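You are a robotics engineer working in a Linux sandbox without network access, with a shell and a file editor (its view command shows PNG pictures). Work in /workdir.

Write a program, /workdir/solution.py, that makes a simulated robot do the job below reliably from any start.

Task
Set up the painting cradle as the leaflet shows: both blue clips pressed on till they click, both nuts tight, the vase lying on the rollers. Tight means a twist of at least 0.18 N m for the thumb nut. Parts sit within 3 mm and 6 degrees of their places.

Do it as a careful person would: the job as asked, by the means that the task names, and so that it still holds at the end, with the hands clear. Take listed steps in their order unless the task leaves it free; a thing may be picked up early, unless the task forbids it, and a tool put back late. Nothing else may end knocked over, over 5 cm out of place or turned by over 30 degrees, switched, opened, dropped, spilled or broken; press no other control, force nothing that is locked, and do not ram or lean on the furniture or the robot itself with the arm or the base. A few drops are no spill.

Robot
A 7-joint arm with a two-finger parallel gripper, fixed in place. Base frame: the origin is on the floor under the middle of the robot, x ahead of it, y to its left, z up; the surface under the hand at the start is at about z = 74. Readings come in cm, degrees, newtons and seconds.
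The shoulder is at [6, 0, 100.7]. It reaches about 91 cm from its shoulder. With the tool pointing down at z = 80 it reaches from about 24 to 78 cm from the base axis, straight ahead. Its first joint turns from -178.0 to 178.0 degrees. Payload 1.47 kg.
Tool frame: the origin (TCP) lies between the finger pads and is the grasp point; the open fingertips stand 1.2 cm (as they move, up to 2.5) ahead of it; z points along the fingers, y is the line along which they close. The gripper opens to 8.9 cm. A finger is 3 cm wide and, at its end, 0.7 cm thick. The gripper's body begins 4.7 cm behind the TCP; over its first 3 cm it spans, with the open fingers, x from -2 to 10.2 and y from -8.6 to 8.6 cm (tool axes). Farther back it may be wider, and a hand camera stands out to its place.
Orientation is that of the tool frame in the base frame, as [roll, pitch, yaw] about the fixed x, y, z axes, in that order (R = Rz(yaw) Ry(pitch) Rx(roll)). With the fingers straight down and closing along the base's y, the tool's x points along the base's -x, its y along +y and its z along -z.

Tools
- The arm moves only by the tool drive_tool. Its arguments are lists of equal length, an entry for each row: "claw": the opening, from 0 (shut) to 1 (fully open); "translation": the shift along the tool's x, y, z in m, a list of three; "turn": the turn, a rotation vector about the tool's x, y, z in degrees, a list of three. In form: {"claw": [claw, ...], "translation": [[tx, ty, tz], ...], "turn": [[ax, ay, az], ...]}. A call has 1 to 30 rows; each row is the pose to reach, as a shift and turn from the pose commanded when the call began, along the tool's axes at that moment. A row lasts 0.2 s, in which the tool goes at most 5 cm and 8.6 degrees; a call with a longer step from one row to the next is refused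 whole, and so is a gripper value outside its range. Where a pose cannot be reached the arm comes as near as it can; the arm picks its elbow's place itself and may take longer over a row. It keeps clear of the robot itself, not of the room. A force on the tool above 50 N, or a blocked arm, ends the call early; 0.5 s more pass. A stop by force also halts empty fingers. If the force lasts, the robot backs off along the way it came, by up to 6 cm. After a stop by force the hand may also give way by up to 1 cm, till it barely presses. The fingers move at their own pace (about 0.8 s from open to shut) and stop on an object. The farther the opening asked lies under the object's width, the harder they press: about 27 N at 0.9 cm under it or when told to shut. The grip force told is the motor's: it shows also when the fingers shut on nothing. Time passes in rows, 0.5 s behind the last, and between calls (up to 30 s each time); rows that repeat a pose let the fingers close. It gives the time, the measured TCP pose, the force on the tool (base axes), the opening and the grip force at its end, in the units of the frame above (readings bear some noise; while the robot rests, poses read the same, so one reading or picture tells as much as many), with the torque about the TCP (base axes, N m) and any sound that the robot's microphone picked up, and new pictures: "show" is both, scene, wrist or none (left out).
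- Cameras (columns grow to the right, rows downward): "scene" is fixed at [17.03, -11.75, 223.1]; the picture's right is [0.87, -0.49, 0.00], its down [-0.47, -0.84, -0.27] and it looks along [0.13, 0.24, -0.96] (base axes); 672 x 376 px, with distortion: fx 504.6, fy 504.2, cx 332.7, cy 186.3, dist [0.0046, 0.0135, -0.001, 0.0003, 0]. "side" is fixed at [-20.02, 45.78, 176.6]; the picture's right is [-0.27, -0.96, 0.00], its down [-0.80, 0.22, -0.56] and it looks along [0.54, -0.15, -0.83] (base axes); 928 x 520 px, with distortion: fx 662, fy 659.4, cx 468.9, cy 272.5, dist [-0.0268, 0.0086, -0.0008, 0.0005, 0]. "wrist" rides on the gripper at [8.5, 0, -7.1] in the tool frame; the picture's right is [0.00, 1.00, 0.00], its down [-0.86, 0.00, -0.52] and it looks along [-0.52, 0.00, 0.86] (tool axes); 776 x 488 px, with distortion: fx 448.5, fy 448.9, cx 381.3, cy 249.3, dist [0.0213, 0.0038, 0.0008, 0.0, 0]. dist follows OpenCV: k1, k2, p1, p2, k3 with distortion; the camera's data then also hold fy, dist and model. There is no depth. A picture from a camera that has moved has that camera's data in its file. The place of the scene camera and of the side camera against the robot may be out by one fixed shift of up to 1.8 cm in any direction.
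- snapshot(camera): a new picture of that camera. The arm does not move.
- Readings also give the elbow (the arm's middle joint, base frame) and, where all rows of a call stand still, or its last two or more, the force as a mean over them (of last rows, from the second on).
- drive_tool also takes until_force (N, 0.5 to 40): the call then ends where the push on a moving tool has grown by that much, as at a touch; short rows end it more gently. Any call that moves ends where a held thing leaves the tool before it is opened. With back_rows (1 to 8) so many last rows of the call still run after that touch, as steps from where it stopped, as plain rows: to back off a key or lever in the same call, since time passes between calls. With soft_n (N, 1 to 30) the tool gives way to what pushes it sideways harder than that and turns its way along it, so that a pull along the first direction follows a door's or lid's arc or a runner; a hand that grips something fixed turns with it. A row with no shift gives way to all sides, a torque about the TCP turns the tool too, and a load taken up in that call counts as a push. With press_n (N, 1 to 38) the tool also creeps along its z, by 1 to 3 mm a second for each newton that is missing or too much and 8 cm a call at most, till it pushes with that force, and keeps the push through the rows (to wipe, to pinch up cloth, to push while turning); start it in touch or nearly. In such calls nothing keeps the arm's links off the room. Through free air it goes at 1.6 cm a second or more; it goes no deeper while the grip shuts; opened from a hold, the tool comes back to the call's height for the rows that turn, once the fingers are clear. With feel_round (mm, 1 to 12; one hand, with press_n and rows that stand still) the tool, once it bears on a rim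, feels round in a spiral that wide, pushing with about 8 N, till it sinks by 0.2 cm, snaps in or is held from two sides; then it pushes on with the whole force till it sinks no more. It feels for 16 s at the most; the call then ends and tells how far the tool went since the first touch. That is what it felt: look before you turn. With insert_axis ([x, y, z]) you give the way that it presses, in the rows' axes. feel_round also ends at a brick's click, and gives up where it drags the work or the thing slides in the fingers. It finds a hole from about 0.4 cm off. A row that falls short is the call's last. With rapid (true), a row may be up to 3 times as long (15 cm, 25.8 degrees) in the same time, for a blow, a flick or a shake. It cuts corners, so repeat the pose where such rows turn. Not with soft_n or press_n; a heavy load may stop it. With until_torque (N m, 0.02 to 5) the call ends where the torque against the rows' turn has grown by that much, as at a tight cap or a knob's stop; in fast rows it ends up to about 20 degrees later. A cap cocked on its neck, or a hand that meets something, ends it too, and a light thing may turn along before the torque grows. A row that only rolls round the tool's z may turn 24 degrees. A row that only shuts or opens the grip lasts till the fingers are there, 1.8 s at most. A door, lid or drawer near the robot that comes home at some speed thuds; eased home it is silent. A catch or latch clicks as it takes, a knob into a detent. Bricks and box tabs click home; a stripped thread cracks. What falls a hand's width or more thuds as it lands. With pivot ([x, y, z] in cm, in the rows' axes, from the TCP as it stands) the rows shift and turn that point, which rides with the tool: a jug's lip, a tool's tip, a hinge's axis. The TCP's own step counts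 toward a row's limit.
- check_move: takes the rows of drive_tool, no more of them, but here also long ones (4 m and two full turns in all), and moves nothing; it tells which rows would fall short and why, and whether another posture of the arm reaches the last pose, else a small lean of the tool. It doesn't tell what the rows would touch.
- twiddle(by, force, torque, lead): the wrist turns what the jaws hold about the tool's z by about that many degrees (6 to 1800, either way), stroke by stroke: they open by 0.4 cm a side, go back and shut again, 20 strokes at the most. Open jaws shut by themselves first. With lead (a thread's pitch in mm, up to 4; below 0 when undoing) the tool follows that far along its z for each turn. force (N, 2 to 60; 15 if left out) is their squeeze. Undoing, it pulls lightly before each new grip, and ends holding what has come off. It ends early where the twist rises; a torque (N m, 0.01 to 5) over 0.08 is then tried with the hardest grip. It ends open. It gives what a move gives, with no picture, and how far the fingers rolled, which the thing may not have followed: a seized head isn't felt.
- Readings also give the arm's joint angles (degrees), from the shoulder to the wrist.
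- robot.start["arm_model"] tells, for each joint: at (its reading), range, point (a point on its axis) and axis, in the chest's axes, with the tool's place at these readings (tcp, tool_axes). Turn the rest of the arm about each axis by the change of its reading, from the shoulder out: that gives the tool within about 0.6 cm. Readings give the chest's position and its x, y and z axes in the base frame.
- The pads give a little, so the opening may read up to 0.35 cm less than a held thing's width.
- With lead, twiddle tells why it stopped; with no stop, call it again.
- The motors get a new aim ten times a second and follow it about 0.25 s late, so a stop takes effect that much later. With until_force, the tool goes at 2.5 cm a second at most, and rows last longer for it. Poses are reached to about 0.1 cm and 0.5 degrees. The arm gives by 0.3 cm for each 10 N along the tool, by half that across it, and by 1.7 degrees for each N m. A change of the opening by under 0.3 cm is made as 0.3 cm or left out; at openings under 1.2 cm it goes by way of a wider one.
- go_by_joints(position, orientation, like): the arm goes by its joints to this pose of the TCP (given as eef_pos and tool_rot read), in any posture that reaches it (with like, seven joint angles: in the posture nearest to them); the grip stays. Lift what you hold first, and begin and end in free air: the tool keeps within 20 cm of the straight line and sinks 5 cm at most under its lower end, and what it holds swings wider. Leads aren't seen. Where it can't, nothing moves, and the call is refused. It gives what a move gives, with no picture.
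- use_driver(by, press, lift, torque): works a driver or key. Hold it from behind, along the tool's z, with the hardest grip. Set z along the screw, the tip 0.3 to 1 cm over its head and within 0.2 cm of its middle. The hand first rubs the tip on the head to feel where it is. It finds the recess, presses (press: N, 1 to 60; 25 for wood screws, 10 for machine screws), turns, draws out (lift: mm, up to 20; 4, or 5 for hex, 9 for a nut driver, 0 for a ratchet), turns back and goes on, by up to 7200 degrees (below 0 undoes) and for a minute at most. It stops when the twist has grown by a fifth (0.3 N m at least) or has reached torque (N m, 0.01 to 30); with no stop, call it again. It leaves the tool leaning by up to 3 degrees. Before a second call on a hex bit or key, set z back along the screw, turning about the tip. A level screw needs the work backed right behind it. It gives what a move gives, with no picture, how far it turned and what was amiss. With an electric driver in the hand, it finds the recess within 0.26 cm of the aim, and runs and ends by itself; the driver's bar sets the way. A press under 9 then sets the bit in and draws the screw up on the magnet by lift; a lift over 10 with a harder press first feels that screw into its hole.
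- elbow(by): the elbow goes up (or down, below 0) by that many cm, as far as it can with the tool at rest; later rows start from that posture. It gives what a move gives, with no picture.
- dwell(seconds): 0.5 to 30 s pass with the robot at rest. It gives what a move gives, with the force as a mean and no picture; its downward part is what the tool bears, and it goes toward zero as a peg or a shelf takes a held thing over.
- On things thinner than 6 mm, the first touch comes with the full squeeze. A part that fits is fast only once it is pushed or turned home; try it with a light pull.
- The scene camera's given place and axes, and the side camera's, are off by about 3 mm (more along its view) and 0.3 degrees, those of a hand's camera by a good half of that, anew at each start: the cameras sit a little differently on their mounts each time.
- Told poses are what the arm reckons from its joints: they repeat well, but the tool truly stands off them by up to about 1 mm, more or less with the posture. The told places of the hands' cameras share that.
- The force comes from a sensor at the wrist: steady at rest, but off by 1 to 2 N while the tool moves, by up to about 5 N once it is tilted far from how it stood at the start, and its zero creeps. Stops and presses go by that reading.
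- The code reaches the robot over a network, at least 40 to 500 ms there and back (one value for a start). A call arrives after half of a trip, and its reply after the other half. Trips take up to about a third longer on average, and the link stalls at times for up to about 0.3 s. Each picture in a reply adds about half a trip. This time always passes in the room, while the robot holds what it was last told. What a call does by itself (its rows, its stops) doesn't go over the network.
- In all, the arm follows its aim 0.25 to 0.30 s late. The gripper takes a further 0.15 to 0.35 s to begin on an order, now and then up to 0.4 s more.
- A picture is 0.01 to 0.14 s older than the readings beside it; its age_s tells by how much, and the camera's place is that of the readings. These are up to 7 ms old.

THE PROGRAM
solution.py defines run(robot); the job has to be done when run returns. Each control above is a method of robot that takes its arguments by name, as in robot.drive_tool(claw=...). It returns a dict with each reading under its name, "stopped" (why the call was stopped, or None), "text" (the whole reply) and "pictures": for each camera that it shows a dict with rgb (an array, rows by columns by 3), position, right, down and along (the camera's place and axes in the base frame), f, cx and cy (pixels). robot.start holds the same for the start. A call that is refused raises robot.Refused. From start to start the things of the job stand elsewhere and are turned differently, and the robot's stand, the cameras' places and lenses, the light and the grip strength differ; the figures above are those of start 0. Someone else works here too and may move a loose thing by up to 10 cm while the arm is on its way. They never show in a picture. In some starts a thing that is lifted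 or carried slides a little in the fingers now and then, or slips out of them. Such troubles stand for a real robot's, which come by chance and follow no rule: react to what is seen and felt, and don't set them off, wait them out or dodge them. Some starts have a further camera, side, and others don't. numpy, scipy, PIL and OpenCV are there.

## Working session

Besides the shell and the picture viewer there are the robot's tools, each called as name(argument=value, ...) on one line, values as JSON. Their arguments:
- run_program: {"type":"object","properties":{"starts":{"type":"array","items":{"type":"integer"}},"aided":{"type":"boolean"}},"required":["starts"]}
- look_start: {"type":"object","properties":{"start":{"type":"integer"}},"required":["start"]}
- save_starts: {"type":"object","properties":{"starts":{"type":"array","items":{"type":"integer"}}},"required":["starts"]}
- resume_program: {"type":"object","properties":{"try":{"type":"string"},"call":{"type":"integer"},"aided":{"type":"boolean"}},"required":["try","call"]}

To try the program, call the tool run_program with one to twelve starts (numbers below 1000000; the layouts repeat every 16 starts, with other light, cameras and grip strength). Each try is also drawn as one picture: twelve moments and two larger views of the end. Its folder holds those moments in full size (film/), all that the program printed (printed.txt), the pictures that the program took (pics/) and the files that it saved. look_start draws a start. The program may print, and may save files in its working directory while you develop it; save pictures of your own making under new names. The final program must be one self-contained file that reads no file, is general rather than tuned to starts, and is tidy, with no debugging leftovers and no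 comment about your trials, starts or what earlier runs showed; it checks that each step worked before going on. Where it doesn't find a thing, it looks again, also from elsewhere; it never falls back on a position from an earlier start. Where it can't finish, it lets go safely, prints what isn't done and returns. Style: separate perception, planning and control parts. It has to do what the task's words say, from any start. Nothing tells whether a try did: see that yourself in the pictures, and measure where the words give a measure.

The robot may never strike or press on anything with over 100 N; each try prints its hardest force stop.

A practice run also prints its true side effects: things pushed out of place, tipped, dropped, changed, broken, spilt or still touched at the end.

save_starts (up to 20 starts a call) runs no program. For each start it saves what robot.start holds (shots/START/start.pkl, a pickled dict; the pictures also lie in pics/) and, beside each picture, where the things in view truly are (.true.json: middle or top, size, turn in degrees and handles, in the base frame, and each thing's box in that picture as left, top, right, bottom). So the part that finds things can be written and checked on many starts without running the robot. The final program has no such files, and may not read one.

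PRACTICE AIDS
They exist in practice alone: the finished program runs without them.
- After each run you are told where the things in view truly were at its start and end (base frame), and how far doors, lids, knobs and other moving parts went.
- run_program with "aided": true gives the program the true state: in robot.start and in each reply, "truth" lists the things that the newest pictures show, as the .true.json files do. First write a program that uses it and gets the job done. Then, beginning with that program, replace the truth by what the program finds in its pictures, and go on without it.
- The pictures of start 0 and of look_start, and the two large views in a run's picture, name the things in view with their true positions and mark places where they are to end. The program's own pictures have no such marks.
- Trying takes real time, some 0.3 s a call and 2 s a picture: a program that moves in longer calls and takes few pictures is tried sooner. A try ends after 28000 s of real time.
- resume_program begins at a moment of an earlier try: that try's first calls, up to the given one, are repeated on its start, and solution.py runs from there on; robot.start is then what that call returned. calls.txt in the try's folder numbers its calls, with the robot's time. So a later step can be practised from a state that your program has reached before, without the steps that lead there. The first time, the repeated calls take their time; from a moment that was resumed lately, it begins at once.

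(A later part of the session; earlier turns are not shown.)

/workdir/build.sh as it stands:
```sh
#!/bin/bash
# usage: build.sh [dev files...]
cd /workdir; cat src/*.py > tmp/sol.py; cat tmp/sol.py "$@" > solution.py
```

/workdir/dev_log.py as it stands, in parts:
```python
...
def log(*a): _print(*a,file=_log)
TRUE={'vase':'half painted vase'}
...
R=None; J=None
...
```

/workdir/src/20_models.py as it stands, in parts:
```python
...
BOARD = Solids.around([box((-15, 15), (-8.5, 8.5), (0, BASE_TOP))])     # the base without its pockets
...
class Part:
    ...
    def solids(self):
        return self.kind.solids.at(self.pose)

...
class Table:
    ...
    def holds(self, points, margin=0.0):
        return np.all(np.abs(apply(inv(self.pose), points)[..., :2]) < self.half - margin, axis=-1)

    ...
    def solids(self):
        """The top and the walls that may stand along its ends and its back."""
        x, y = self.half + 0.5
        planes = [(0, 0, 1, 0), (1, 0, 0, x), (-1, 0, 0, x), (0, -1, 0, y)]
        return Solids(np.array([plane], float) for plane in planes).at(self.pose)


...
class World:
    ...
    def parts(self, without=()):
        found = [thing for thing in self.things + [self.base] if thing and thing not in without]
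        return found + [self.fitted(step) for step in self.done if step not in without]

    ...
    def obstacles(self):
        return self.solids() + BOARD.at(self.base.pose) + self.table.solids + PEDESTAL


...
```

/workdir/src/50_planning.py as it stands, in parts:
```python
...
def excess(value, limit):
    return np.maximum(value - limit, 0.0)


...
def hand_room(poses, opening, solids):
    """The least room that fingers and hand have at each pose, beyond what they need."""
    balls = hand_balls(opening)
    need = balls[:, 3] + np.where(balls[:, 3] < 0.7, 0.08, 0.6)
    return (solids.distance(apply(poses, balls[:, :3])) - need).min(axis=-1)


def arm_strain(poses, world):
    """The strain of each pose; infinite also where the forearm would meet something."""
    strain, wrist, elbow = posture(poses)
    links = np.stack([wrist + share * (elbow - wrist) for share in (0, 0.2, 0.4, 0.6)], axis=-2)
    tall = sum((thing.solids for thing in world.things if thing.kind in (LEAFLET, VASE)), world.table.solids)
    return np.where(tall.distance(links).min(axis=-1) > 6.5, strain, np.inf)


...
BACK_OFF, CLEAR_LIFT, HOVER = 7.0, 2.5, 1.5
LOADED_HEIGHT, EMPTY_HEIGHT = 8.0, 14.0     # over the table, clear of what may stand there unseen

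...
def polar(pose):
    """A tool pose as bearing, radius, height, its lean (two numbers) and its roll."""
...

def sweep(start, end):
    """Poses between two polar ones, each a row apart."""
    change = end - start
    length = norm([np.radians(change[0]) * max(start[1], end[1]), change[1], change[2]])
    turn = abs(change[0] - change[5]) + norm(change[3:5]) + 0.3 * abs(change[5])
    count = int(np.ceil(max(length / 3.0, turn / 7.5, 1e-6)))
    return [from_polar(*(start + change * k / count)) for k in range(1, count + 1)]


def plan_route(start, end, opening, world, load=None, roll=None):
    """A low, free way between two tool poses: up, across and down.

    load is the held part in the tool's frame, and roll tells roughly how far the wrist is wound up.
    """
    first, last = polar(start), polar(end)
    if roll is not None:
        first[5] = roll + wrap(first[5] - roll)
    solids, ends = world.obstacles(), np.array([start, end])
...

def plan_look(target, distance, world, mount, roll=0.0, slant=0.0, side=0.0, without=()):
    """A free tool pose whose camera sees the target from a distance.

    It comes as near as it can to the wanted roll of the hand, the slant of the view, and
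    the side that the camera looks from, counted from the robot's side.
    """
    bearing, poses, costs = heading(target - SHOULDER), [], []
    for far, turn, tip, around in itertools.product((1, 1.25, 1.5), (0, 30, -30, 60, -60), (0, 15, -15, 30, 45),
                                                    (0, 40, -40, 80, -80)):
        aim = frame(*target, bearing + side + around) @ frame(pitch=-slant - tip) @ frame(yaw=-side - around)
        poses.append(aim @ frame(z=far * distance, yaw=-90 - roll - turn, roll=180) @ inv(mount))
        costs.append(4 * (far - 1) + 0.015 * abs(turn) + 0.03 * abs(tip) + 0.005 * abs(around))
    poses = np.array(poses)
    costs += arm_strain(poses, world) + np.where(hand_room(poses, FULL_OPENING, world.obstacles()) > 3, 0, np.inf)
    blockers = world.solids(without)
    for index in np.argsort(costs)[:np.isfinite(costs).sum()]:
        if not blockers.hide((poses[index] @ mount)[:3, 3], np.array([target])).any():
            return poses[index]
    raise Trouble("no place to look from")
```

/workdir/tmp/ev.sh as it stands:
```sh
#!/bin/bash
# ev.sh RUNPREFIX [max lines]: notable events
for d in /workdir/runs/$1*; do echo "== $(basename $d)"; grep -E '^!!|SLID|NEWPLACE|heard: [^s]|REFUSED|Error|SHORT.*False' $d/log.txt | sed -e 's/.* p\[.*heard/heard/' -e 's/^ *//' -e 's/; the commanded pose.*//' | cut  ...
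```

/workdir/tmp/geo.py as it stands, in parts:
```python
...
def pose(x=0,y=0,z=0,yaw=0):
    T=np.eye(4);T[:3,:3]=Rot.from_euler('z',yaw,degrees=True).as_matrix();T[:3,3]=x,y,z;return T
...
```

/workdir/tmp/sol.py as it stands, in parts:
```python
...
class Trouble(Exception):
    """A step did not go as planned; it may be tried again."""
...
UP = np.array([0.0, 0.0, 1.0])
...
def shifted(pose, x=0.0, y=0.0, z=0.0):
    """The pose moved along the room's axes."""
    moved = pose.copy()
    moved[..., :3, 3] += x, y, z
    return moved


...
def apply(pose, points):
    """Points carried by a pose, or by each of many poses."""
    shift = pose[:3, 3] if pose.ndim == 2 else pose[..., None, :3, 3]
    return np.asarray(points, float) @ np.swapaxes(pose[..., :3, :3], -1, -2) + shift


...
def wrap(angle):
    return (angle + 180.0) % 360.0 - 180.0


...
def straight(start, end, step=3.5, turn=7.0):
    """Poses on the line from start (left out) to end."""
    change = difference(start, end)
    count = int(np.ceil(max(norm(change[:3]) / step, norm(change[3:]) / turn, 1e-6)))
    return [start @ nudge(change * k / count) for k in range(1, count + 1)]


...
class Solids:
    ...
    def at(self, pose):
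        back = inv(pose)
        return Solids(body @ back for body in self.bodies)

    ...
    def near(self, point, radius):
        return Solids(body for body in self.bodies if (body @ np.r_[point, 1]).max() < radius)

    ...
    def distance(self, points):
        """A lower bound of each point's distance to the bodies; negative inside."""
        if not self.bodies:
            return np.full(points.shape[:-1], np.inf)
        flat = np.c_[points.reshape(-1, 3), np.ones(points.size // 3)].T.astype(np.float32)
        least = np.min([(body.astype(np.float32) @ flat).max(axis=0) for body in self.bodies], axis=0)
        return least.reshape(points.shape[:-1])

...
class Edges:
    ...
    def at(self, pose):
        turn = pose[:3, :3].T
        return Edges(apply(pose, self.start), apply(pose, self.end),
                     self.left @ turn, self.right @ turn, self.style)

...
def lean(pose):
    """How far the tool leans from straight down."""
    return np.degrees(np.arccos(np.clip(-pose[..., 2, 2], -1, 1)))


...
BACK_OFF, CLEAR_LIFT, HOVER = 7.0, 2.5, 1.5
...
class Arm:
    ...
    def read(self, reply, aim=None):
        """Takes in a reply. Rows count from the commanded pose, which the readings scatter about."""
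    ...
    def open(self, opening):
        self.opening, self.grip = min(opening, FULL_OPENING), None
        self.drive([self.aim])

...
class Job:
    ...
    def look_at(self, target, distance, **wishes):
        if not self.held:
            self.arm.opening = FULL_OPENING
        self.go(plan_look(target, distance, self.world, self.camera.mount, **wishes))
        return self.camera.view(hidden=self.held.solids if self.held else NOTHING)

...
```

View /workdir/tmp/a.png

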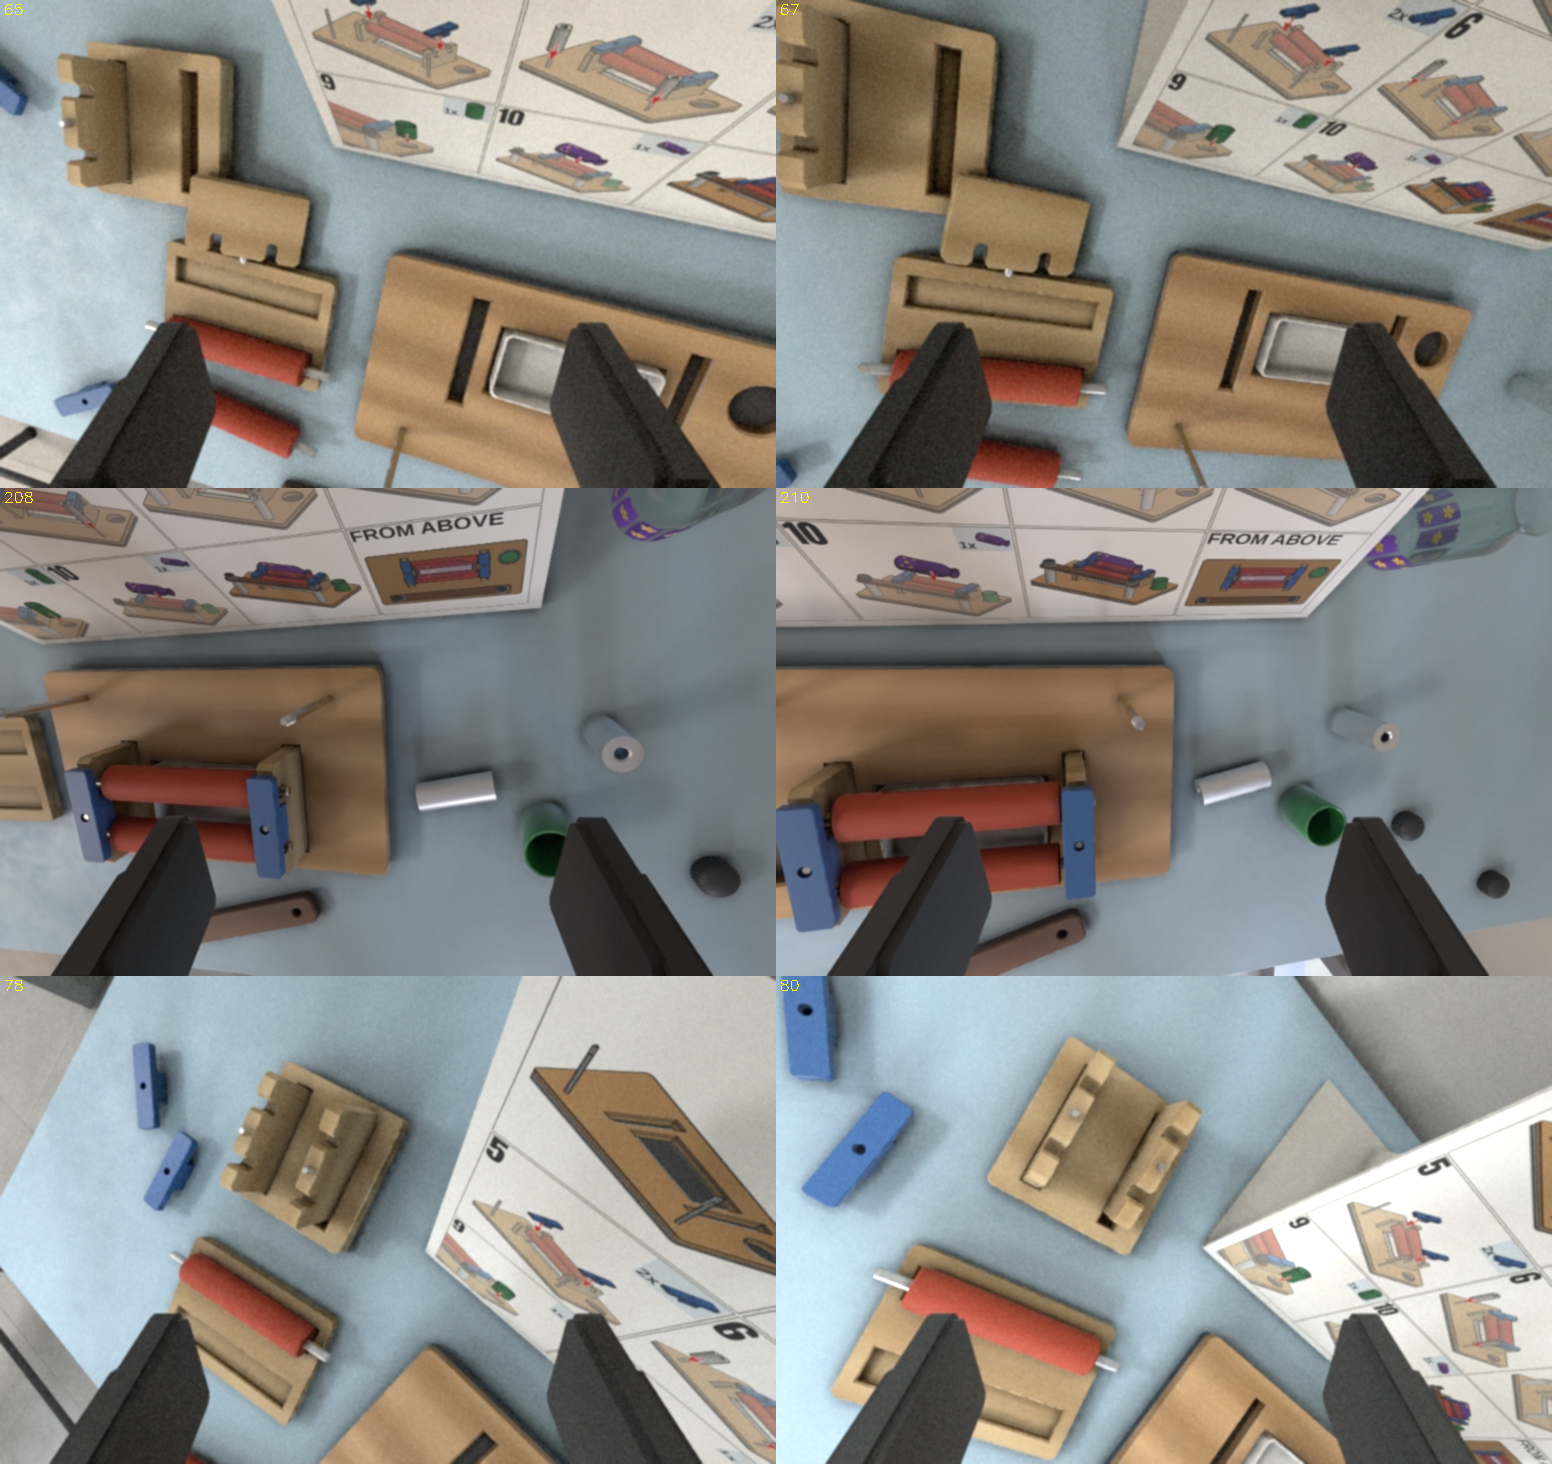

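```bash
cd /workdir && python - <<'E'
import re
s=open('src/50_planning.py').read()
old=s[s.index('def plan_route('):s.index('def plan_look(')]
new='''class Passage:
    """What the tool, with its load, has to keep clear of between two poses.

    load is the held part in the tool's frame, and roll tells roughly how far the wrist is wound up.
    """

    def __init__(self, start, end, opening, world, load, roll):
        self.ends, self.opening, self.world = np.array([start, end]), opening, world
        self.first, self.last = polar(start), polar(end)
        self.first[5] = roll + wrap(self.first[5] - roll)
        self.solids = world.obstacles()
        self.skin = apply(load.pose, load.kind.skin) if load else np.zeros((1, 3))
        self.spare = np.minimum(self.room(self.ends) - 0.3, 0.1)

    def room(self, poses):
        return np.minimum(hand_room(poses, self.opening, self.solids),
                          self.solids.distance(apply(poses, self.skin)).min(axis=-1))

    def lack(self, poses):
        """How much more room each pose should have; less is asked for near the ends."""
        away = norm(poses[:, None, :2, 3] - self.ends[:, :2, 3], axis=2)
        return np.minimum((self.spare + 0.15 * away).min(axis=1), 1.8) - self.room(poses)


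def high_route(passage):
    """Up, across and down."""
    first, last, world, ends = passage.first, passage.last, passage.world, passage.ends
    cramped = not np.isfinite(arm_strain(ends[0], world))

    @lru_cache(maxsize=None)
    def leg(a, b):
        poses = np.array(sweep(np.array(a), np.array(b)))
        reached = np.isfinite(arm_strain(poses, world))
        if not reached[reached.argmax() if cramped else 0:].all() and not (cramped and a == tuple(first)):
            return None
        return list(poses) if (passage.lack(poses) <= 0).all() else None

    def over(end, height, radius, square):
        """The via above one end, with the leg between the two."""
        for aside in (0, 3, -3, 7, -7):
            via = (end[0] + aside, np.clip(end[1], 30, radius), max(end[2], height), end[3] * (not square), *end[4:])
            if way := leg(tuple(end), via) if end is first else leg(via, tuple(end)):
                return via, way
        return None

    lowest = min(apply(ends, np.r_[passage.skin, [[0, 0, 2.5]]])[..., 2].min(axis=1) - ends[:, 2, 3])
    floor = world.table.z - lowest + TRAVEL_HEIGHT
    choices = itertools.product(floor + np.arange(0, 44, 3), (99, 66, 58, 50, 42), (False, True))
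    for choice in sorted(choices, key=lambda c: c[0] - 0.25 * min(c[1], 70) + 2 * c[2]):
        if (up := over(first, *choice)) and (down := over(last, *choice)) and (across := leg(up[0], down[0])):
            return up[1] + up[1][-1:] + across + across[-1:] + down[1]
    raise Trouble("no free way for the arm")


def low_route(passage):
    """A way for a load that stays just above what it passes, over bare table where it can; or None."""
    world, (start, end) = passage.world, passage.ends
    line = np.array([start] + sweep(passage.first, passage.last, CARRY_STEP))
    share = np.linspace(0, 1, len(line))[:, None]
    aside = np.cross(UP, end[:3, 3] - start[:3, 3]) * np.sin(np.pi * share)
    best, least = None, np.inf
    for bulge in (0, 0.12, -0.12, 0.25, -0.25, 0.4, -0.4):
        poses = line.copy()
        poses[:, :3, 3] += bulge * aside
        poses[1:-1, 2, 3] += world.table.z + CLEAR_LIFT - apply(poses[1:-1], passage.skin)[..., 2].min(axis=1)
        tight = np.arange(len(poses))
        while len(tight := tight[(passage.lack(poses[tight]) > 0) & (poses[tight, 2, 3] < world.table.z + 45)]):
            poses[tight, 2, 3] += 0.7
        apart = excess(np.abs(share - share.T) * (len(poses) - 1), 1)
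        poses[:, 2, 3] = (poses[:, 2, 3] - CARRY_STEP * apart).max(axis=1)
        load = apply(poses, passage.skin)
        ground = load.mean(axis=1) * [1, 1, 0] + UP * (world.table.z + 0.5)
        risk = (load[..., 2].min(axis=1) - world.table.z + 3 * excess(3, passage.solids.near(ground[0], 200).distance(
            ground + UP * 0.8) * 0 + BOARD.at(world.base.pose).distance(ground)) + 20 * ~world.table.holds(ground, 6))
        cost = (risk[1:] + 2) @ (norm(np.diff(poses[:, :3, 3], axis=0), axis=1) + 0.1)
        if cost < least and np.isfinite(arm_strain(poses, world)).all() and (passage.lack(poses) <= 0).all():
            best, least = poses, cost
    if best is None:
        return None
    return [pose for a, b in itertools.pairwise([start, *best, end]) for pose in straight(a, b, 2.4, 8.0)]


def plan_route(start, end, opening, world, load=None, roll=0.0):
    passage = Passage(start, end, opening, world, load, roll)
    return load and low_route(passage) or high_route(passage)


'''
new=new.replace('''        risk = (load[..., 2].min(axis=1) - world.table.z + 3 * excess(3, passage.solids.near(ground[0], 200).distance(
            ground + UP * 0.8) * 0 + BOARD.at(world.base.pose).distance(ground)) + 20 * ~world.table.holds(ground, 6))
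''','''        risk = load[..., 2].min(axis=1) - world.table.z + 20 * ~world.table.holds(ground, 6)
        risk += 3 * excess(3, BOARD.at(world.base.pose).distance(ground))
''')
s=s.replace(old,new)
s=s.replace('''def sweep(start, end):''','''def sweep(start, end, step=3.0):''').replace("max(length / 3.0, turn / 7.5, 1e-6)","max(length / step, turn / 7.5, 1e-6)")
s=s.replace("LOADED_HEIGHT, EMPTY_HEIGHT = 8.0, 14.0     # over the table, clear of what may stand there unseen","TRAVEL_HEIGHT, CARRY_STEP = 14.0, 1.6")
open('src/50_planning.py','w').write(s)
E
./build.sh dev_log.py; cat tmp/tp.py tmp/tw.py tmp/plot.py
```

```text
from tw import *
W=pickle.load(open('/workdir/tmp/worlds.pkl','rb')); K={k.name:k for k in NAMES.values()}
def world(s):
    tp,th,P=W[s]; P=[Part(K[n],p) for n,p in P]; b=[p for p in P if p.kind is BASE][0]; P.remove(b); return World(Table(tp,th),b,P)
def one(s,w=None,all_=False):
    w=w or world(s); out=[]; t0=time.time(); worst=0
    for st in leaflet_steps():
        for _ in range(4):
            t1=time.time()
            try: tr=plan_step(st,w)
            except Trouble as e: out.append(f'{st.kind.name} NONE'); w.things.remove(w.of(st.kind)[0]); w.done.append(st); break
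            worst=max(worst,time.time()-t1)
            p=tr.part; r=norm(p.middle[:2]-SHOULDER[:2]); n=p.kind.name.split()[-1]
            a,b=tr.source@tr.grasp,tr.goal@tr.grasp; rs=''
            w.things.remove(p)
            if tr.towed:
                d=tr.goal[:3,3]-tr.source[:3,3]; rs=f'TOW{d.round(1)}'
                w=w.changed(tr.towed,[Part(t.kind,shifted(t.pose,*d)) for t in tr.towed])
            else:
                try: rt=plan_route(shifted(a,z=2.5),shifted(b,z=st.travel+HOVER if tr.step else 2.5),tr.width,w,Part(p.kind,inv(tr.grasp)))
                except Trouble: rs='NOROUTE'
                if not tr.step: rs+='STAGE'
            if all_ or rs or lean(a)>22 or tr.cost>2.5: out.append(f'{n} r{r:.0f} t{lean(a):.0f}/{lean(b):.0f} x{tr.grasp[0,3]:.0f} c{tr.cost:.1f} {rs}')
            if tr.step: w.done.append(st); break
            w.things.append(Part(p.kind,tr.goal))
    return f'{s} {time.time()-t0:.0f}s/{worst:.0f} '+'; '.join(out)
if __name__=='__main__':
    from multiprocessing import Pool
    for s in Pool(2).imap(one,[int(a) for a in sys.argv[1:]] or sorted(W)): print(s)
"""worlds from the truth"""
import sys; sys.path.insert(0,'/workdir/tmp')
from dv import *
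import json,time
NAMES={'cradle base':BASE,'drip pan':PAN,'slotted cheek':CHEEK,'rubber roller':ROLLER,'keeper clip':CLIP,'rest pillar':PILLAR,'hand rest':REST,'thumb nut':NUT,'brush cup':CUP,'half painted vase':VASE,'roller holder':ROLLER_TRAY,'leaflet':LEAFLET,'cheek holder':CHEEK_TRAY}
def part_of(t):
    k=NAMES[t['name']]; c=t['centre']; yaw=t['yaw']+(90 if k in(CHEEK,CLIP,CHEEK_TRAY) else 0)
    if k is LEAFLET: return Part(k,frame(c[0],c[1],74,yaw)@frame(0,-9.4))
    return Part(k,frame(c[0],c[1],c[2] if k is ROLLER else t['foot_top_z'][0],yaw))
def truth(s):
    T={}
    for c in ['scene','side','wrist']:
        for t in json.load(open(f'/workdir/shots/{s%16}/pics/000_{c}.true.json'))['things']: T[(t['name'],tuple(t['centre']))]=t
    return [part_of(t) for t in T.values()]
def world_of(s):
    P=truth(s); b=[p for p in P if p.kind is BASE][0]; P.remove(b)
    y=heading(b.pose[:3,0]); y=-45 if abs(wrap(2*(y+45)))<40 else -90
    tp=frame(*b.pose[:3,3],y)@frame(0,7)
    if not any(p.kind is LEAFLET for p in P): P.append(Part(LEAFLET,tp@frame(2,5.5)))
    return World(Table(tp,np.array([60,29.])),b,P)
if __name__=='__main__':
    for s in range(16):
        w=world_of(s); out=[]; t0=time.time()
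        for st in leaflet_steps():
            p=min((p for p in w.things if p.kind is st.kind),key=lambda p:norm(p.middle-SHOULDER))
            tr=plan_transfer(p,equivalents(st.kind,w.base.pose@st.place),st.travel+2,w,0.1 if st.kind is NUT else 40)
            r=norm(p.middle[:2]-SHOULDER[:2]); n=st.kind.name.split()[-1]
            if tr is None: out.append(f'{n} r{r:.0f} NONE')
            else:
                a,b=tr.source@tr.grasp,tr.goal@tr.grasp
                try: rt=plan_route(shifted(a,z=2.5),shifted(b,z=st.travel+2),st.kind.width,w,Part(st.kind,inv(tr.grasp)),[p]); rs=f'{len(rt)}^{max(q[2,3] for q in rt):.0f}'
                except Trouble: rs='NOROUTE'
                out.append(f'{n} r{r:.0f} t{lean(a):.0f} o{tr.opening-st.kind.width:.1f}/{tr.release-st.kind.width:.1f} c{tr.cost:.1f} {rs}')
            w.things.remove(p); w.done.append(st)
        print(s,f'{time.time()-t0:.0f}s','; '.join(out))
from tp import *
def draw(w,tools=(),text='',sc=4.2,opening=3):
    im=np.full((330,517,3),255,np.uint8); B=inv(w.table.pose)
    def px(p): q=apply(B,p); return np.stack([258+sc*q[...,0],135-sc*q[...,1]],-1).astype(np.int32)
    cv2.polylines(im,[px(apply(w.table.pose,oblong(*w.table.half,0)))],True,(150,150,150))
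    for p in w.parts():
        col={'red':(0,0,255),'blue':(255,0,0),'green':(0,160,0),'purple':(200,0,200),'black':(0,0,0),'steel':(120,120,120)}.get(p.kind.colour,(0,120,180))
        cv2.polylines(im,[cv2.convexHull(px(apply(p.pose,p.kind.corners)))],True,col)
        if p.kind is LEAFLET: cv2.polylines(im,[px(apply(p.pose,[[-21,13.5,0],[21,13.5,0]]))],True,col)
    c=tuple(px(SHOULDER).tolist()); cv2.circle(im,c,int(72*sc),(200,200,200)); cv2.circle(im,c,5,(0,0,0),-1)
    for t in tools:
        b=hand_balls(opening); P=apply(t,b[:,:3]); d=w.obstacles().distance(P)-b[:,3]
        for q,r,e in zip(px(P),b[:,3],d): cv2.circle(im,tuple(q.tolist()),int(r*sc),(0,0,255) if e<.6 and r>.7 else (0,200,0))
    cv2.putText(im,text,(3,320),0,.5,(0,0,0),1); return im
if __name__=='__main__':
    ims=[]
    for s,k in ((3,CHEEK),(4,CHEEK),(14,CHEEK),(14,PAN),(15,PILLAR),(9,ROLLER)):
        w=world(s); best=None
        for p in w.of(k):
            if plan_transfer(p,equivalents(k,w.base.pose@[st for st in leaflet_steps() if st.kind is k][0].place),3,w) is None:
                P=(equivalents(k,p.pose)@grasps(p)[0][:,None]).reshape(-1,4,4); P=P[np.isfinite(arm_strain(P,w))&(lean(P)<55)]
                if len(P): r=hand_room(P,k.width+.8,w.obstacles([p])); best=P[r.argmax()]
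        ims.append(draw(w,[] if best is None else [best],f'{s} {k.name}',opening=k.width+.8))
    sheet(ims)
```

```bash
cd /workdir && export OMP_NUM_THREADS=1 OPENBLAS_NUM_THREADS=1 && python - <<'E'
s=open('tmp/tp.py').read()
s=s.replace('''                try: rt=plan_route(shifted(a,z=2.5),shifted(b,z=st.travel+HOVER if tr.step else 2.5),tr.width,w,Part(p.kind,inv(tr.grasp)))
                except Trouble: rs='NOROUTE'
''','''                pa=Passage(shifted(a,z=2.5),shifted(b,z=st.travel+HOVER if tr.step else 2.5),tr.width,w,Part(p.kind,inv(tr.grasp)),0.); t2=time.time(); rt=low_route(pa); t2=time.time()-t2
                if rt is None: rs='NOLOW'
                else:
                    hs=apply(np.array(rt),pa.skin)[...,2].min(axis=1)-w.table.z; H.append(f'{n[:3]}{len(rt)}^{np.median(hs):.0f}/{hs.max():.0f}'); worst2=max(worst2,t2)
''').replace("worst=0\n","worst=0; worst2=0; H=[]\n").replace("if all_ or rs or lean(a)>22 or tr.cost>2.5:","if all_ or rs:").replace("+'; '.join(out)","+f'/{worst2:.1f} '+'; '.join(out)+(' '+' '.join(H) if s<3 else '')")
open('tmp/tp.py','w').write(s)
E
cd tmp && python tp.py
cat > ../dev_drop.py <<'E'

def _drop_views(s,spot):
    spot=np.r_[spot[:2],s.world.table.z+1.5]; R.label='drop '+s.transfer.part.kind.name+' '+' '.join(map(str,spot.round(1)))
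    for roll,slant in ((0,0),(110,35),(40,35),(-40,35),(-110,35)):
        try: s.look_at(spot,28,roll=roll,slant=slant,side=180-roll,without=s.world.parts())
        except Trouble as e: log('nolook',e)
    R.label=''
class Done(Exception): pass
_rec=Job.recover
def _recover(s):
    slipped=s.held and not s.arm.grip
    if slipped: log('!! SLIP at',(s.arm.pose@s.held.pose)[:3,3],'from',s.transfer.source[:3,3],'to',s.transfer.goal[:3,3])
    _rec(s)
    if slipped:
        _drop_views(s,s.lost); k=s.transfer.part.kind
        ts=[t for t in R.truth if t['name']==TRUE.get(k.name,k.name)]
        t=ts and min(ts,key=lambda t:norm(np.subtract(t['centre'],s.lost)))
        if not t or t['tilt']>2: raise Done()
Job.recover=_recover
E
cd ..; ./build.sh dev_log.py dev_drop.py
```

```text
0 9s/2 /0.2  pan20^4/4 che19^4/5 che34^5/10 rol32^6/10 rol32^5/9 cli19^4/8 cli45^4/10 pil23^3/12 pil26^2/12 res11^9/12 nut25^5/12 nut13^10/12 cup21^2/4 vas32^15/20
1 9s/1 /0.2 nut r73 t20/20 x0 c1.6 STAGE pan21^4/4 che21^3/4 che37^7/10 rol32^5/9 rol32^7/9 cli27^4/8 cli49^4/10 pil31^4/12 pil25^3/12 res33^4/12 nut22^6/12 nut11^3/3 nut18^5/12 cup22^2/4 vas38^6/10
2 8s/1 /0.2 clip r86 t45/45 x1 c2.6 STAGE; vase r48 t72/18 x-1 c1.9 NOLOW pan35^7/12 che18^3/5 che41^4/10 rol19^7/10 rol23^7/8 cli42^4/8 cli15^3/3 cli43^6/10 pil30^4/12 pil20^3/12 res12^7/12 nut32^5/12 nut23^7/12 cup24^7/12
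3 14s/6 /0.2 cheek r85 t35/35 x4 c4.7 TOW[-4.  0.  0.]; cheek r84 t45/45 x1 c5.0 NOLOW; vase r69 t72/18 x-1 c2.2 NOLOW
4 10s/1 /0.2 nut r31 t5/5 x0 c2.0 STAGE
5 9s/1 /0.2 
6 8s/1 /0.2 clip r80 t40/40 x-0 c2.7 STAGE; vase r44 t72/18 x1 c1.8 NOLOW
8 9s/1 /0.2 
9 9s/1 /0.2 nut r77 t25/25 x-0 c1.7 STAGE
10 7s/1 /0.2 vase r56 t65/25 x-1 c1.8 NOLOW
11 8s/1 /0.2 
13 8s/1 /0.2 vase r43 t72/18 x-1 c1.9 NOLOW
14 8s/1 /0.3 
15 7s/1 /0.1 vase r65 t65/25 x1 c1.9 NOLOW
```

run_program(starts=[1,2,3,4,5,6], aided=true)

```text
start 1: the program ran to its end; ended at 912 s after 294 calls; force stops 0; side effects: none; picture: runs/019_start1/film.png
truly, at the start (base frame, cm): cradle base middle [42.4, 31.1, 79.0], turned -45.0 degrees; drip pan middle [66.2, 18.4, 74.9], turned -33.0 degrees; slotted cheek middle [25.1, 67.7, 78.0], turned -41.0 degrees; rubber roller middle [21.3, 47.5, 76.2], turned -45.0 degrees; rest pillar middle [79.6, 19.0, 76.9], turned -146.0 degrees; slotted cheek middle [29.6, 63.7, 78.0], turned -41.0 degrees; rubber roller middle [16.0, 42.3, 75.4], turned 127.0 degrees; rest pillar middle [62.0, 13.0, 76.9], turned -24.0 degrees; hand rest middle [23.9, 24.3, 74.6], turned 137.0 degrees; brush cup middle [71.2, 3.6, 76.4], turned -16.0 degrees; half painted vase middle [71.4, -8.8, 80.0], turned 127.0 degrees; keeper clip middle [16.5, 77.9, 74.9], turned 18.0 degrees; thumb nut middle [42.2, 11.1, 74.9], turned -176.0 degrees; keeper clip middle [2.7, 50.8, 74.9], turned -104.0 degrees; thumb nut middle [78.7, 5.3, 74.9], turned 80.0 degrees; roller holder middle [23.3, 49.5, 74.7], turned -45.0 degrees
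truly, at the end (base frame, cm): cradle base middle [42.4, 31.1, 79.0], turned -45.0 degrees; drip pan middle [44.2, 32.7, 75.9], turned -45.0 degrees; slotted cheek middle [49.3, 27.4, 78.2], turned -45.0 degrees; rubber roller middle [45.6, 34.2, 79.6], turned 135.0 degrees; rest pillar middle [45.9, 19.0, 78.9], turned -140.0 degrees; slotted cheek middle [38.7, 38.0, 78.2], turned -45.0 degrees; rubber roller middle [42.5, 31.0, 79.6], turned -45.0 degrees; rest pillar middle [30.2, 34.5, 78.9], turned 109.0 degrees; hand rest middle [38.1, 26.7, 82.4], turned -45.0 degrees; brush cup middle [53.9, 25.4, 77.4], turned -43.0 degrees; half painted vase middle [43.7, 33.0, 82.7], turned 45.0 degrees; keeper clip middle [49.3, 27.4, 80.8], turned -44.0 degrees; thumb nut middle [30.3, 34.5, 83.9], turned -78.0 degrees; keeper clip middle [38.7, 38.0, 80.7], turned 135.0 degrees; thumb nut middle [45.8, 19.0, 83.9], turned 9.0 degrees; leaflet middle [60.0, 48.7, 87.3], turned -45.0 degrees
notes [91, 161]

start 2: the program ran to its end; ended at 211 s after 95 calls; force stops 0; side effects: none; picture: runs/019_start2/film.png
truly, at the start (base frame, cm): cradle base middle [47.0, 22.0, 79.0], turned -90.0 degrees; drip pan middle [45.4, -27.3, 74.9], turned 86.0 degrees; slotted cheek middle [59.5, 56.2, 78.0], turned -78.0 degrees; rubber roller middle [30.9, 42.1, 75.4], turned -67.0 degrees; rest pillar middle [37.1, -2.7, 76.9], turned -25.0 degrees; slotted cheek middle [60.7, 50.4, 78.0], turned -78.0 degrees; rubber roller middle [46.9, 50.3, 76.2], turned -76.0 degrees; rest pillar middle [47.6, 0.1, 76.9], turned -100.0 degrees; hand rest middle [30.4, 16.5, 74.6], turned -81.0 degrees; brush cup middle [77.2, -7.6, 76.4], turned -166.0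 degrees; half painted vase middle [53.5, -5.3, 80.0], turned -86.0 degrees; keeper clip middle [50.0, 64.0, 74.9], turned 95.0 degrees; thumb nut middle [51.6, -13.5, 74.9], turned -114.0 degrees; keeper clip middle [54.4, 70.9, 74.9], turned 133.0 degrees; thumb nut middle [43.6, -7.7, 74.9], turned -162.0 degrees; leaflet middle [70.3, 21.0, 87.3], turned -89.0 degrees
truly, at the end (base frame, cm): cradle base middle [47.0, 22.0, 79.0], turned -90.0 degrees; drip pan middle [49.2, 22.1, 75.9], turned 90.0 degrees; slotted cheek middle [52.2, 17.0, 77.4], turned -1.0 degrees; rubber roller middle [30.9, 42.1, 75.4], turned -67.0 degrees; rest pillar middle [37.1, -2.7, 76.9], turned -25.0 degrees; slotted cheek middle [49.3, 29.4, 78.2], turned -90.0 degrees; rubber roller middle [46.9, 50.3, 76.2], turned -76.0 degrees; rest pillar middle [47.6, 0.1, 76.9], turned -100.0 degrees; hand rest middle [30.4, 16.5, 74.6], turned -81.0 degrees; brush cup middle [77.2, -7.6, 76.4], turned -166.0 degrees; half painted vase middle [53.5, -5.3, 80.0], turned -86.0 degrees; keeper clip middle [50.0, 64.0, 74.9], turned 95.0 degrees; thumb nut middle [51.6, -13.5, 74.9], turned -114.0 degrees; keeper clip middle [54.4, 70.9, 74.9], turned 133.0 degrees; thumb nut middle [43.6, -7.7, 74.9], turned -162.0 degrees; leaflet middle [70.3, 20.9, 87.3], turned -89.0 degrees
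<run_path>.Done
notes [82]

start 3: the program ran to its end; ended at 925 s after 311 calls; force stops 0; side effects: none; picture: runs/019_start3/film.png
truly, at the start (base frame, cm): cradle base middle [31.7, 43.0, 79.0], turned 133.0 degrees; drip pan middle [71.6, 16.3, 74.9], turned -129.0 degrees; slotted cheek middle [31.1, 81.5, 78.0], turned -45.0 degrees; rubber roller middle [11.2, 59.4, 76.2], turned -45.0 degrees; rest pillar middle [54.9, 23.2, 76.9], turned 173.0 degrees; slotted cheek middle [35.3, 77.3, 78.0], turned -45.0 degrees; rubber roller middle [15.1, 63.4, 76.2], turned -45.0 degrees; rest pillar middle [40.9, 25.3, 76.9], turned -147.0 degrees; hand rest middle [16.4, 34.7, 74.6], turned 150.0 degrees; brush cup middle [47.2, 20.6, 76.4], turned 87.0 degrees; half painted vase middle [67.0, 31.8, 80.0], turned -56.0 degrees; keeper clip middle [-6.5, 63.8, 74.9], turned 114.0 degrees; thumb nut middle [52.9, 10.3, 74.9], turned -162.0 degrees; keeper clip middle [0.8, 47.9, 74.9], turned -152.0 degrees; thumb nut middle [55.1, -3.1, 74.9], turned 51.0 degrees; roller holder middle [13.1, 61.4, 74.7], turned -45.0 degrees
truly, at the end (base frame, cm): cradle base middle [31.7, 43.0, 79.0], turned 133.0 degrees; drip pan middle [30.0, 41.5, 75.9], turned -47.0 degrees; slotted cheek middle [24.9, 47.0, 78.2], turned -47.0 degrees; rubber roller middle [31.6, 43.1, 79.6], turned -47.0 degrees; rest pillar middle [28.7, 55.2, 78.9], turned -124.0 degrees; slotted cheek middle [35.2, 36.0, 78.2], turned -47.0 degrees; rubber roller middle [28.1, 40.4, 79.6], turned -47.0 degrees; rest pillar middle [43.7, 39.2, 78.9], turned -158.0 degrees; hand rest middle [36.2, 47.1, 82.4], turned 133.0 degrees; brush cup middle [20.5, 49.1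, 77.4], turned -99.0 degrees; half painted vase middle [30.1, 41.4, 82.7], turned 43.0 degrees; keeper clip middle [24.9, 47.2, 81.2], turned 135.0 degrees; thumb nut middle [28.7, 55.3, 83.9], turned -122.0 degrees; keeper clip middle [35.2, 36.0, 80.7], turned 133.0 degrees; thumb nut middle [43.7, 39.1, 83.9], turned 50.0 degrees; leaflet middle [50.2, 53.9, 87.3], turned -45.0 degrees
notes [162, 261]

start 4: the program ran to its end; ended at 652 s after 248 calls; force stops 0; side effects: none; picture: runs/019_start4/film.png
truly, at the start (base frame, cm): cradle base middle [47.0, -3.0, 79.0], turned -90.0 degrees; drip pan middle [55.8, -27.7, 74.9], turned 90.0 degrees; slotted cheek middle [68.2, 25.1, 78.0], turned -71.0 degrees; rubber roller middle [44.1, 22.7, 76.2], turned -90.0 degrees; rest pillar middle [71.4, -38.4, 76.9], turned -70.0 degrees; slotted cheek middle [70.1, 19.4, 78.0], turned -71.0 degrees; rubber roller middle [49.8, 22.7, 76.2], turned -90.0 degrees; rest pillar middle [66.1, -41.9, 76.9], turned 86.0 degrees; hand rest middle [31.1, 6.6, 74.6], turned 110.0 degrees; brush cup middle [39.2, -30.9, 76.4], turned 1.0 degrees; half painted vase middle [32.4, -20.7, 80.0], turned 13.0 degrees; keeper clip middle [45.9, 48.3, 74.9], turned 102.0 degrees; thumb nut middle [34.0, -14.4, 74.9], turned -81.0 degrees; keeper clip middle [33.1, 27.9, 74.9], turned 116.0 degrees; thumb nut middle [39.7, -24.6, 74.9], turned 159.0 degrees; roller holder middle [46.9, 22.7, 74.7], turned -90.0 degrees
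truly, at the end (base frame, cm): cradle base middle [47.0, -3.0, 79.0], turned -90.0 degrees; drip pan middle [49.3, -9.1, 76.9], turned -137.0 degrees; slotted cheek middle [68.2, 25.1, 78.0], turned -71.0 degrees; rubber roller middle [44.1, 22.7, 76.2], turned -90.0 degrees; rest pillar middle [71.4, -38.4, 76.9], turned -70.0 degrees; slotted cheek middle [70.1, 19.4, 78.0], turned -71.0 degrees; rubber roller middle [49.8, 22.7, 76.2], turned -90.0 degrees; rest pillar middle [66.1, -41.9, 76.9], turned 86.0 degrees; hand rest middle [31.1, 6.6, 74.6], turned 110.0 degrees; brush cup middle [39.2, -30.9, 76.4], turned 1.0 degrees; half painted vase middle [32.4, -20.7, 80.0], turned 13.0 degrees; keeper clip middle [45.9, 48.3, 74.9], turned 102.0 degrees; thumb nut middle [34.0, -14.4, 74.9], turned -81.0 degrees; keeper clip middle [33.1, 27.9, 74.9], turned 116.0 degrees; thumb nut middle [39.7, -24.6, 74.9], turned 159.0 degrees
<run_path>.Trouble: the drip pan could not be fitted
notes [64, 97, 130, 142, 174, 189, 227, 248]

start 5: the program ran to its end; ended at 821 s after 259 calls; force stops 0; side effects: none; picture: runs/019_start5/film.png
truly, at the start (base frame, cm): cradle base middle [46.0, 27.6, 79.0], turned -45.0 degrees; drip pan middle [77.4, 6.4, 74.9], turned 19.0 degrees; slotted cheek middle [32.5, 60.8, 78.0], turned -45.0 degrees; rubber roller middle [21.8, 41.1, 76.2], turned -31.0 degrees; rest pillar middle [57.1, 9.0, 76.9], turned -166.0 degrees; slotted cheek middle [36.8, 56.6, 78.0], turned -45.0 degrees; rubber roller middle [26.8, 68.7, 75.4], turned 29.0 degrees; rest pillar middle [57.5, 2.0, 76.9], turned 147.0 degrees; hand rest middle [31.3, 18.3, 74.6], turned -39.0 degrees; brush cup middle [59.9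, -3.2, 76.4], turned -29.0 degrees; half painted vase middle [81.3, 18.7, 80.0], turned 129.0 degrees; keeper clip middle [10.1, 38.2, 74.9], turned 55.0 degrees; thumb nut middle [63.1, 6.4, 74.9], turned -72.0 degrees; keeper clip middle [11.2, 59.3, 74.9], turned 114.0 degrees; thumb nut middle [46.8, 7.8, 74.9], turned 161.0 degrees; roller holder middle [23.3, 43.5, 74.7], turned -31.0 degrees
truly, at the end (base frame, cm): cradle base middle [46.0, 27.6, 79.0], turned -45.0 degrees; drip pan middle [47.5, 29.1, 75.9], turned -45.0 degrees; slotted cheek middle [42.2, 34.4, 78.2], turned -45.0 degrees; rubber roller middle [45.9, 27.6, 79.6], turned 135.0 degrees; rest pillar middle [33.9, 30.9, 78.9], turned -28.0 degrees; slotted cheek middle [52.8, 23.8, 78.2], turned -45.0 degrees; rubber roller middle [49.0, 30.7, 79.6], turned -45.0 degrees; rest pillar middle [49.3, 15.4, 78.9], turned 112.0 degrees; hand rest middle [41.6, 23.1, 82.4], turned -45.0 degrees; brush cup middle [57.3, 21.8, 77.4], turned -50.0 degrees; half painted vase middle [81.3, 18.7, 80.0], turned 129.0 degrees; keeper clip middle [42.2, 34.4, 80.7], turned -45.0 degrees; thumb nut middle [33.8, 31.0, 83.9], turned 32.0 degrees; keeper clip middle [52.8, 23.8, 80.7], turned 135.0 degrees; thumb nut middle [49.4, 15.4, 83.9], turned 77.0 degrees; leaflet middle [61.8, 43.7, 87.3], turned -38.0 degrees
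<run_path>.Trouble: the vase could not be fitted
notes [252, 253, 254, 255, 256, 257, 258, 259]

start 6: the program ran to its end; ended at 649 s after 290 calls; force stops 0; side effects: none; picture: runs/019_start6/film.png
truly, at the start (base frame, cm): cradle base middle [37.7, 40.8, 79.0], turned 127.0 degrees; drip pan middle [62.9, 7.3, 74.9], turned 130.0 degrees; slotted cheek middle [21.7, 74.1, 78.0], turned -21.0 degrees; rubber roller middle [2.5, 55.6, 75.4], turned 159.0 degrees; rest pillar middle [69.6, 32.9, 76.9], turned -98.0 degrees; slotted cheek middle [27.3, 71.9, 78.0], turned -21.0 degrees; rubber roller middle [18.9, 59.9, 76.2], turned -46.0 degrees; rest pillar middle [54.4, 17.6, 76.9], turned -133.0 degrees; hand rest middle [18.4, 35.4, 74.6], turned -64.0 degrees; brush cup middle [32.1, 21.2, 76.4], turned 134.0 degrees; half painted vase middle [47.8, 13.9, 80.0], turned 77.0 degrees; keeper clip middle [6.8, 80.1, 74.9], turned -135.0 degrees; thumb nut middle [53.1, 25.7, 74.9], turned 49.0 degrees; keeper clip middle [5.6, 67.8, 74.9], turned -19.0 degrees; thumb nut middle [60.2, 22.9, 74.9], turned -146.0 degrees; roller holder middle [16.9, 57.9, 74.7], turned -46.0 degrees
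truly, at the end (base frame, cm): cradle base middle [37.7, 40.8, 79.0], turned 127.0 degrees; drip pan middle [35.9, 39.5, 75.9], turned -53.0 degrees; slotted cheek middle [40.5, 33.6, 78.2], turned -53.0 degrees; rubber roller middle [37.7, 40.9, 79.6], turned 127.0 degrees; rest pillar middle [69.6, 32.9, 76.9], turned -98.0 degrees; slotted cheek middle [31.4, 45.5, 78.2], turned -53.0 degrees; rubber roller middle [34.1, 38.4, 79.6], turned -53.0 degrees; rest pillar middle [54.4, 17.6, 76.9], turned -133.0 degrees; hand rest middle [18.0, 35.9, 74.6], turned -65.0 degrees; brush cup middle [28.5, 27.6, 76.4], turned 100.0 degrees; half painted vase middle [40.0, -5.3, 2.5], turned 163.0 degrees; keeper clip middle [12.1, 58.2, 76.3], turned 164.0 degrees; thumb nut middle [53.1, 25.7, 74.9], turned 49.0 degrees; keeper clip middle [40.5, 33.6, 80.7], turned -53.0 degrees; thumb nut middle [60.2, 22.9, 74.9], turned -146.0 degrees
<run_path>.Trouble: the keeper clip could not be fitted
notes [159, 195, 214, 233, 252, 271, 290]
```

```bash
cd /workdir && tmp/ev.sh 019 14; grep -h SLIP runs/019*/log.txt
```

```text
== 019_start1
@89 NEWPLACE rubber roller [18.7, 40.7, 75.4] yaw128.0 tilt8|!! rubber roller: the rubber roller has moved|!! the clip did not click|@247 NEWPLACE thumb nut [66.6, 13.2, 74.9] yaw87.0 tilt0|@288 INHAND vase off[-0.36  0.03  0.61] tilt88 SLID
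== 019_start2
@81 INHAND slotted cheek off[ 1.5  -1.45  1.65] tilt50 SLID|!! slotted cheek: the part has left the fingers|!! SLIP at [48.01 14.3  75.22] from [59.69 55.98 74.84] to [49.25 14.34 75.04]
== 019_start3
@57 NEWPLACE cheek holder [33.2, 79.4, 75.0] yaw-45.0 tilt0|@67 NEWPLACE slotted cheek [27.1, 81.5, 78.0] yaw-45.0 tilt0|@67 NEWPLACE slotted cheek [31.6, 77.3, 78.0] yaw-45.0 tilt0|@67 NEWPLACE cheek holder [29.4, 79.4, 75.0] yaw-45.0 tilt0|@76 INHAND slotted cheek off[0.21 0.06 0.13] tilt0 SLID|!! the clip did not click|@207 INHAND hand rest off[-0.09  0.05  0.43] tilt3 SLID|!! brush cup: the part has left the fingers|!! SLIP at [32.45 22.5  76.85] from [47.28 20.58 74.05] to [20.25 48.97 75.05]|@265 NEWPLACE brush cup [31.9, 23.4, 76.4] yaw144.0 tilt0
== 019_start4
@50 insert SHORT [0.1  0.32 0.99] False|@56 insert SHORT [0.14 0.27 1.  ] False|@62 insert SHORT [0.12 0.27 1.  ] False|!! drip pan: the drip pan does not go into its place|@71 NEWPLACE drip pan [49.5, -40.6, 74.9] yaw137.0 tilt0|@83 insert SHORT [0.12 0.33 1.01] False|@89 insert SHORT [0.26 0.31 1.01] False|@95 insert SHORT [0.46 0.06 0.99] False|!! drip pan: the drip pan does not go into its place|@116 insert SHORT [0.41 0.02 0.99] False|@122 insert SHORT [ 0.37 -0.03  0.99] False|@128 insert SHORT [0.1  0.28 0.98] False|!! drip pan: the drip pan does not go into its place|@140 NEWPLACE drip pan [52.0, -45.5, 74.9] yaw137.0 tilt0
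== 019_start5
!! vase: the arm did not get there (stopped in row 26: the arm was blocked (hand on something outside)|!! vase: the arm did not get there (stopped in row 9: the arm was blocked (hand on something outside)
== 019_start6
heard: thud|@49 NEWPLACE hand rest [18.0, 35.9, 74.6] yaw-65.0 tilt0|@49 NEWPLACE brush cup [28.5, 27.6, 76.4] yaw100.0 tilt0|@49 NEWPLACE half painted vase [43.5, -6.4, 2.5] yaw-17.0 tilt90|@54 NEWPLACE half painted vase [40.0, -5.3, 2.5] yaw163.0 tilt90|@65 INHAND slotted cheek off[-0.03 -0.07  0.37] tilt4 SLID|@152 NEWPLACE keeper clip [-6.1, 62.2, 74.9] yaw-169.0 tilt0|!! keeper clip: the part has left the fingers|!! SLIP at [15.65 56.66 77.28] from [-6.03 62.17 74.13] to [31.32 45.49 79.93]|@163 NEWPLACE keeper clip [12.1, 58.2, 76.3] yaw164.0 tilt0|!! keeper clip: the keeper clip is nowhere to be seen
!! SLIP at [48.01 14.3  75.22] from [59.69 55.98 74.84] to [49.25 14.34 75.04]
!! SLIP at [32.45 22.5  76.85] from [47.28 20.58 74.05] to [20.25 48.97 75.05]
!! SLIP at [49.32 -4.87 78.03] from [ 49.5  -40.5   74.03] to [49.17  5.08 75.03]
!! SLIP at [15.65 56.66 77.28] from [-6.03 62.17 74.13] to [31.32 45.49 79.93]
```

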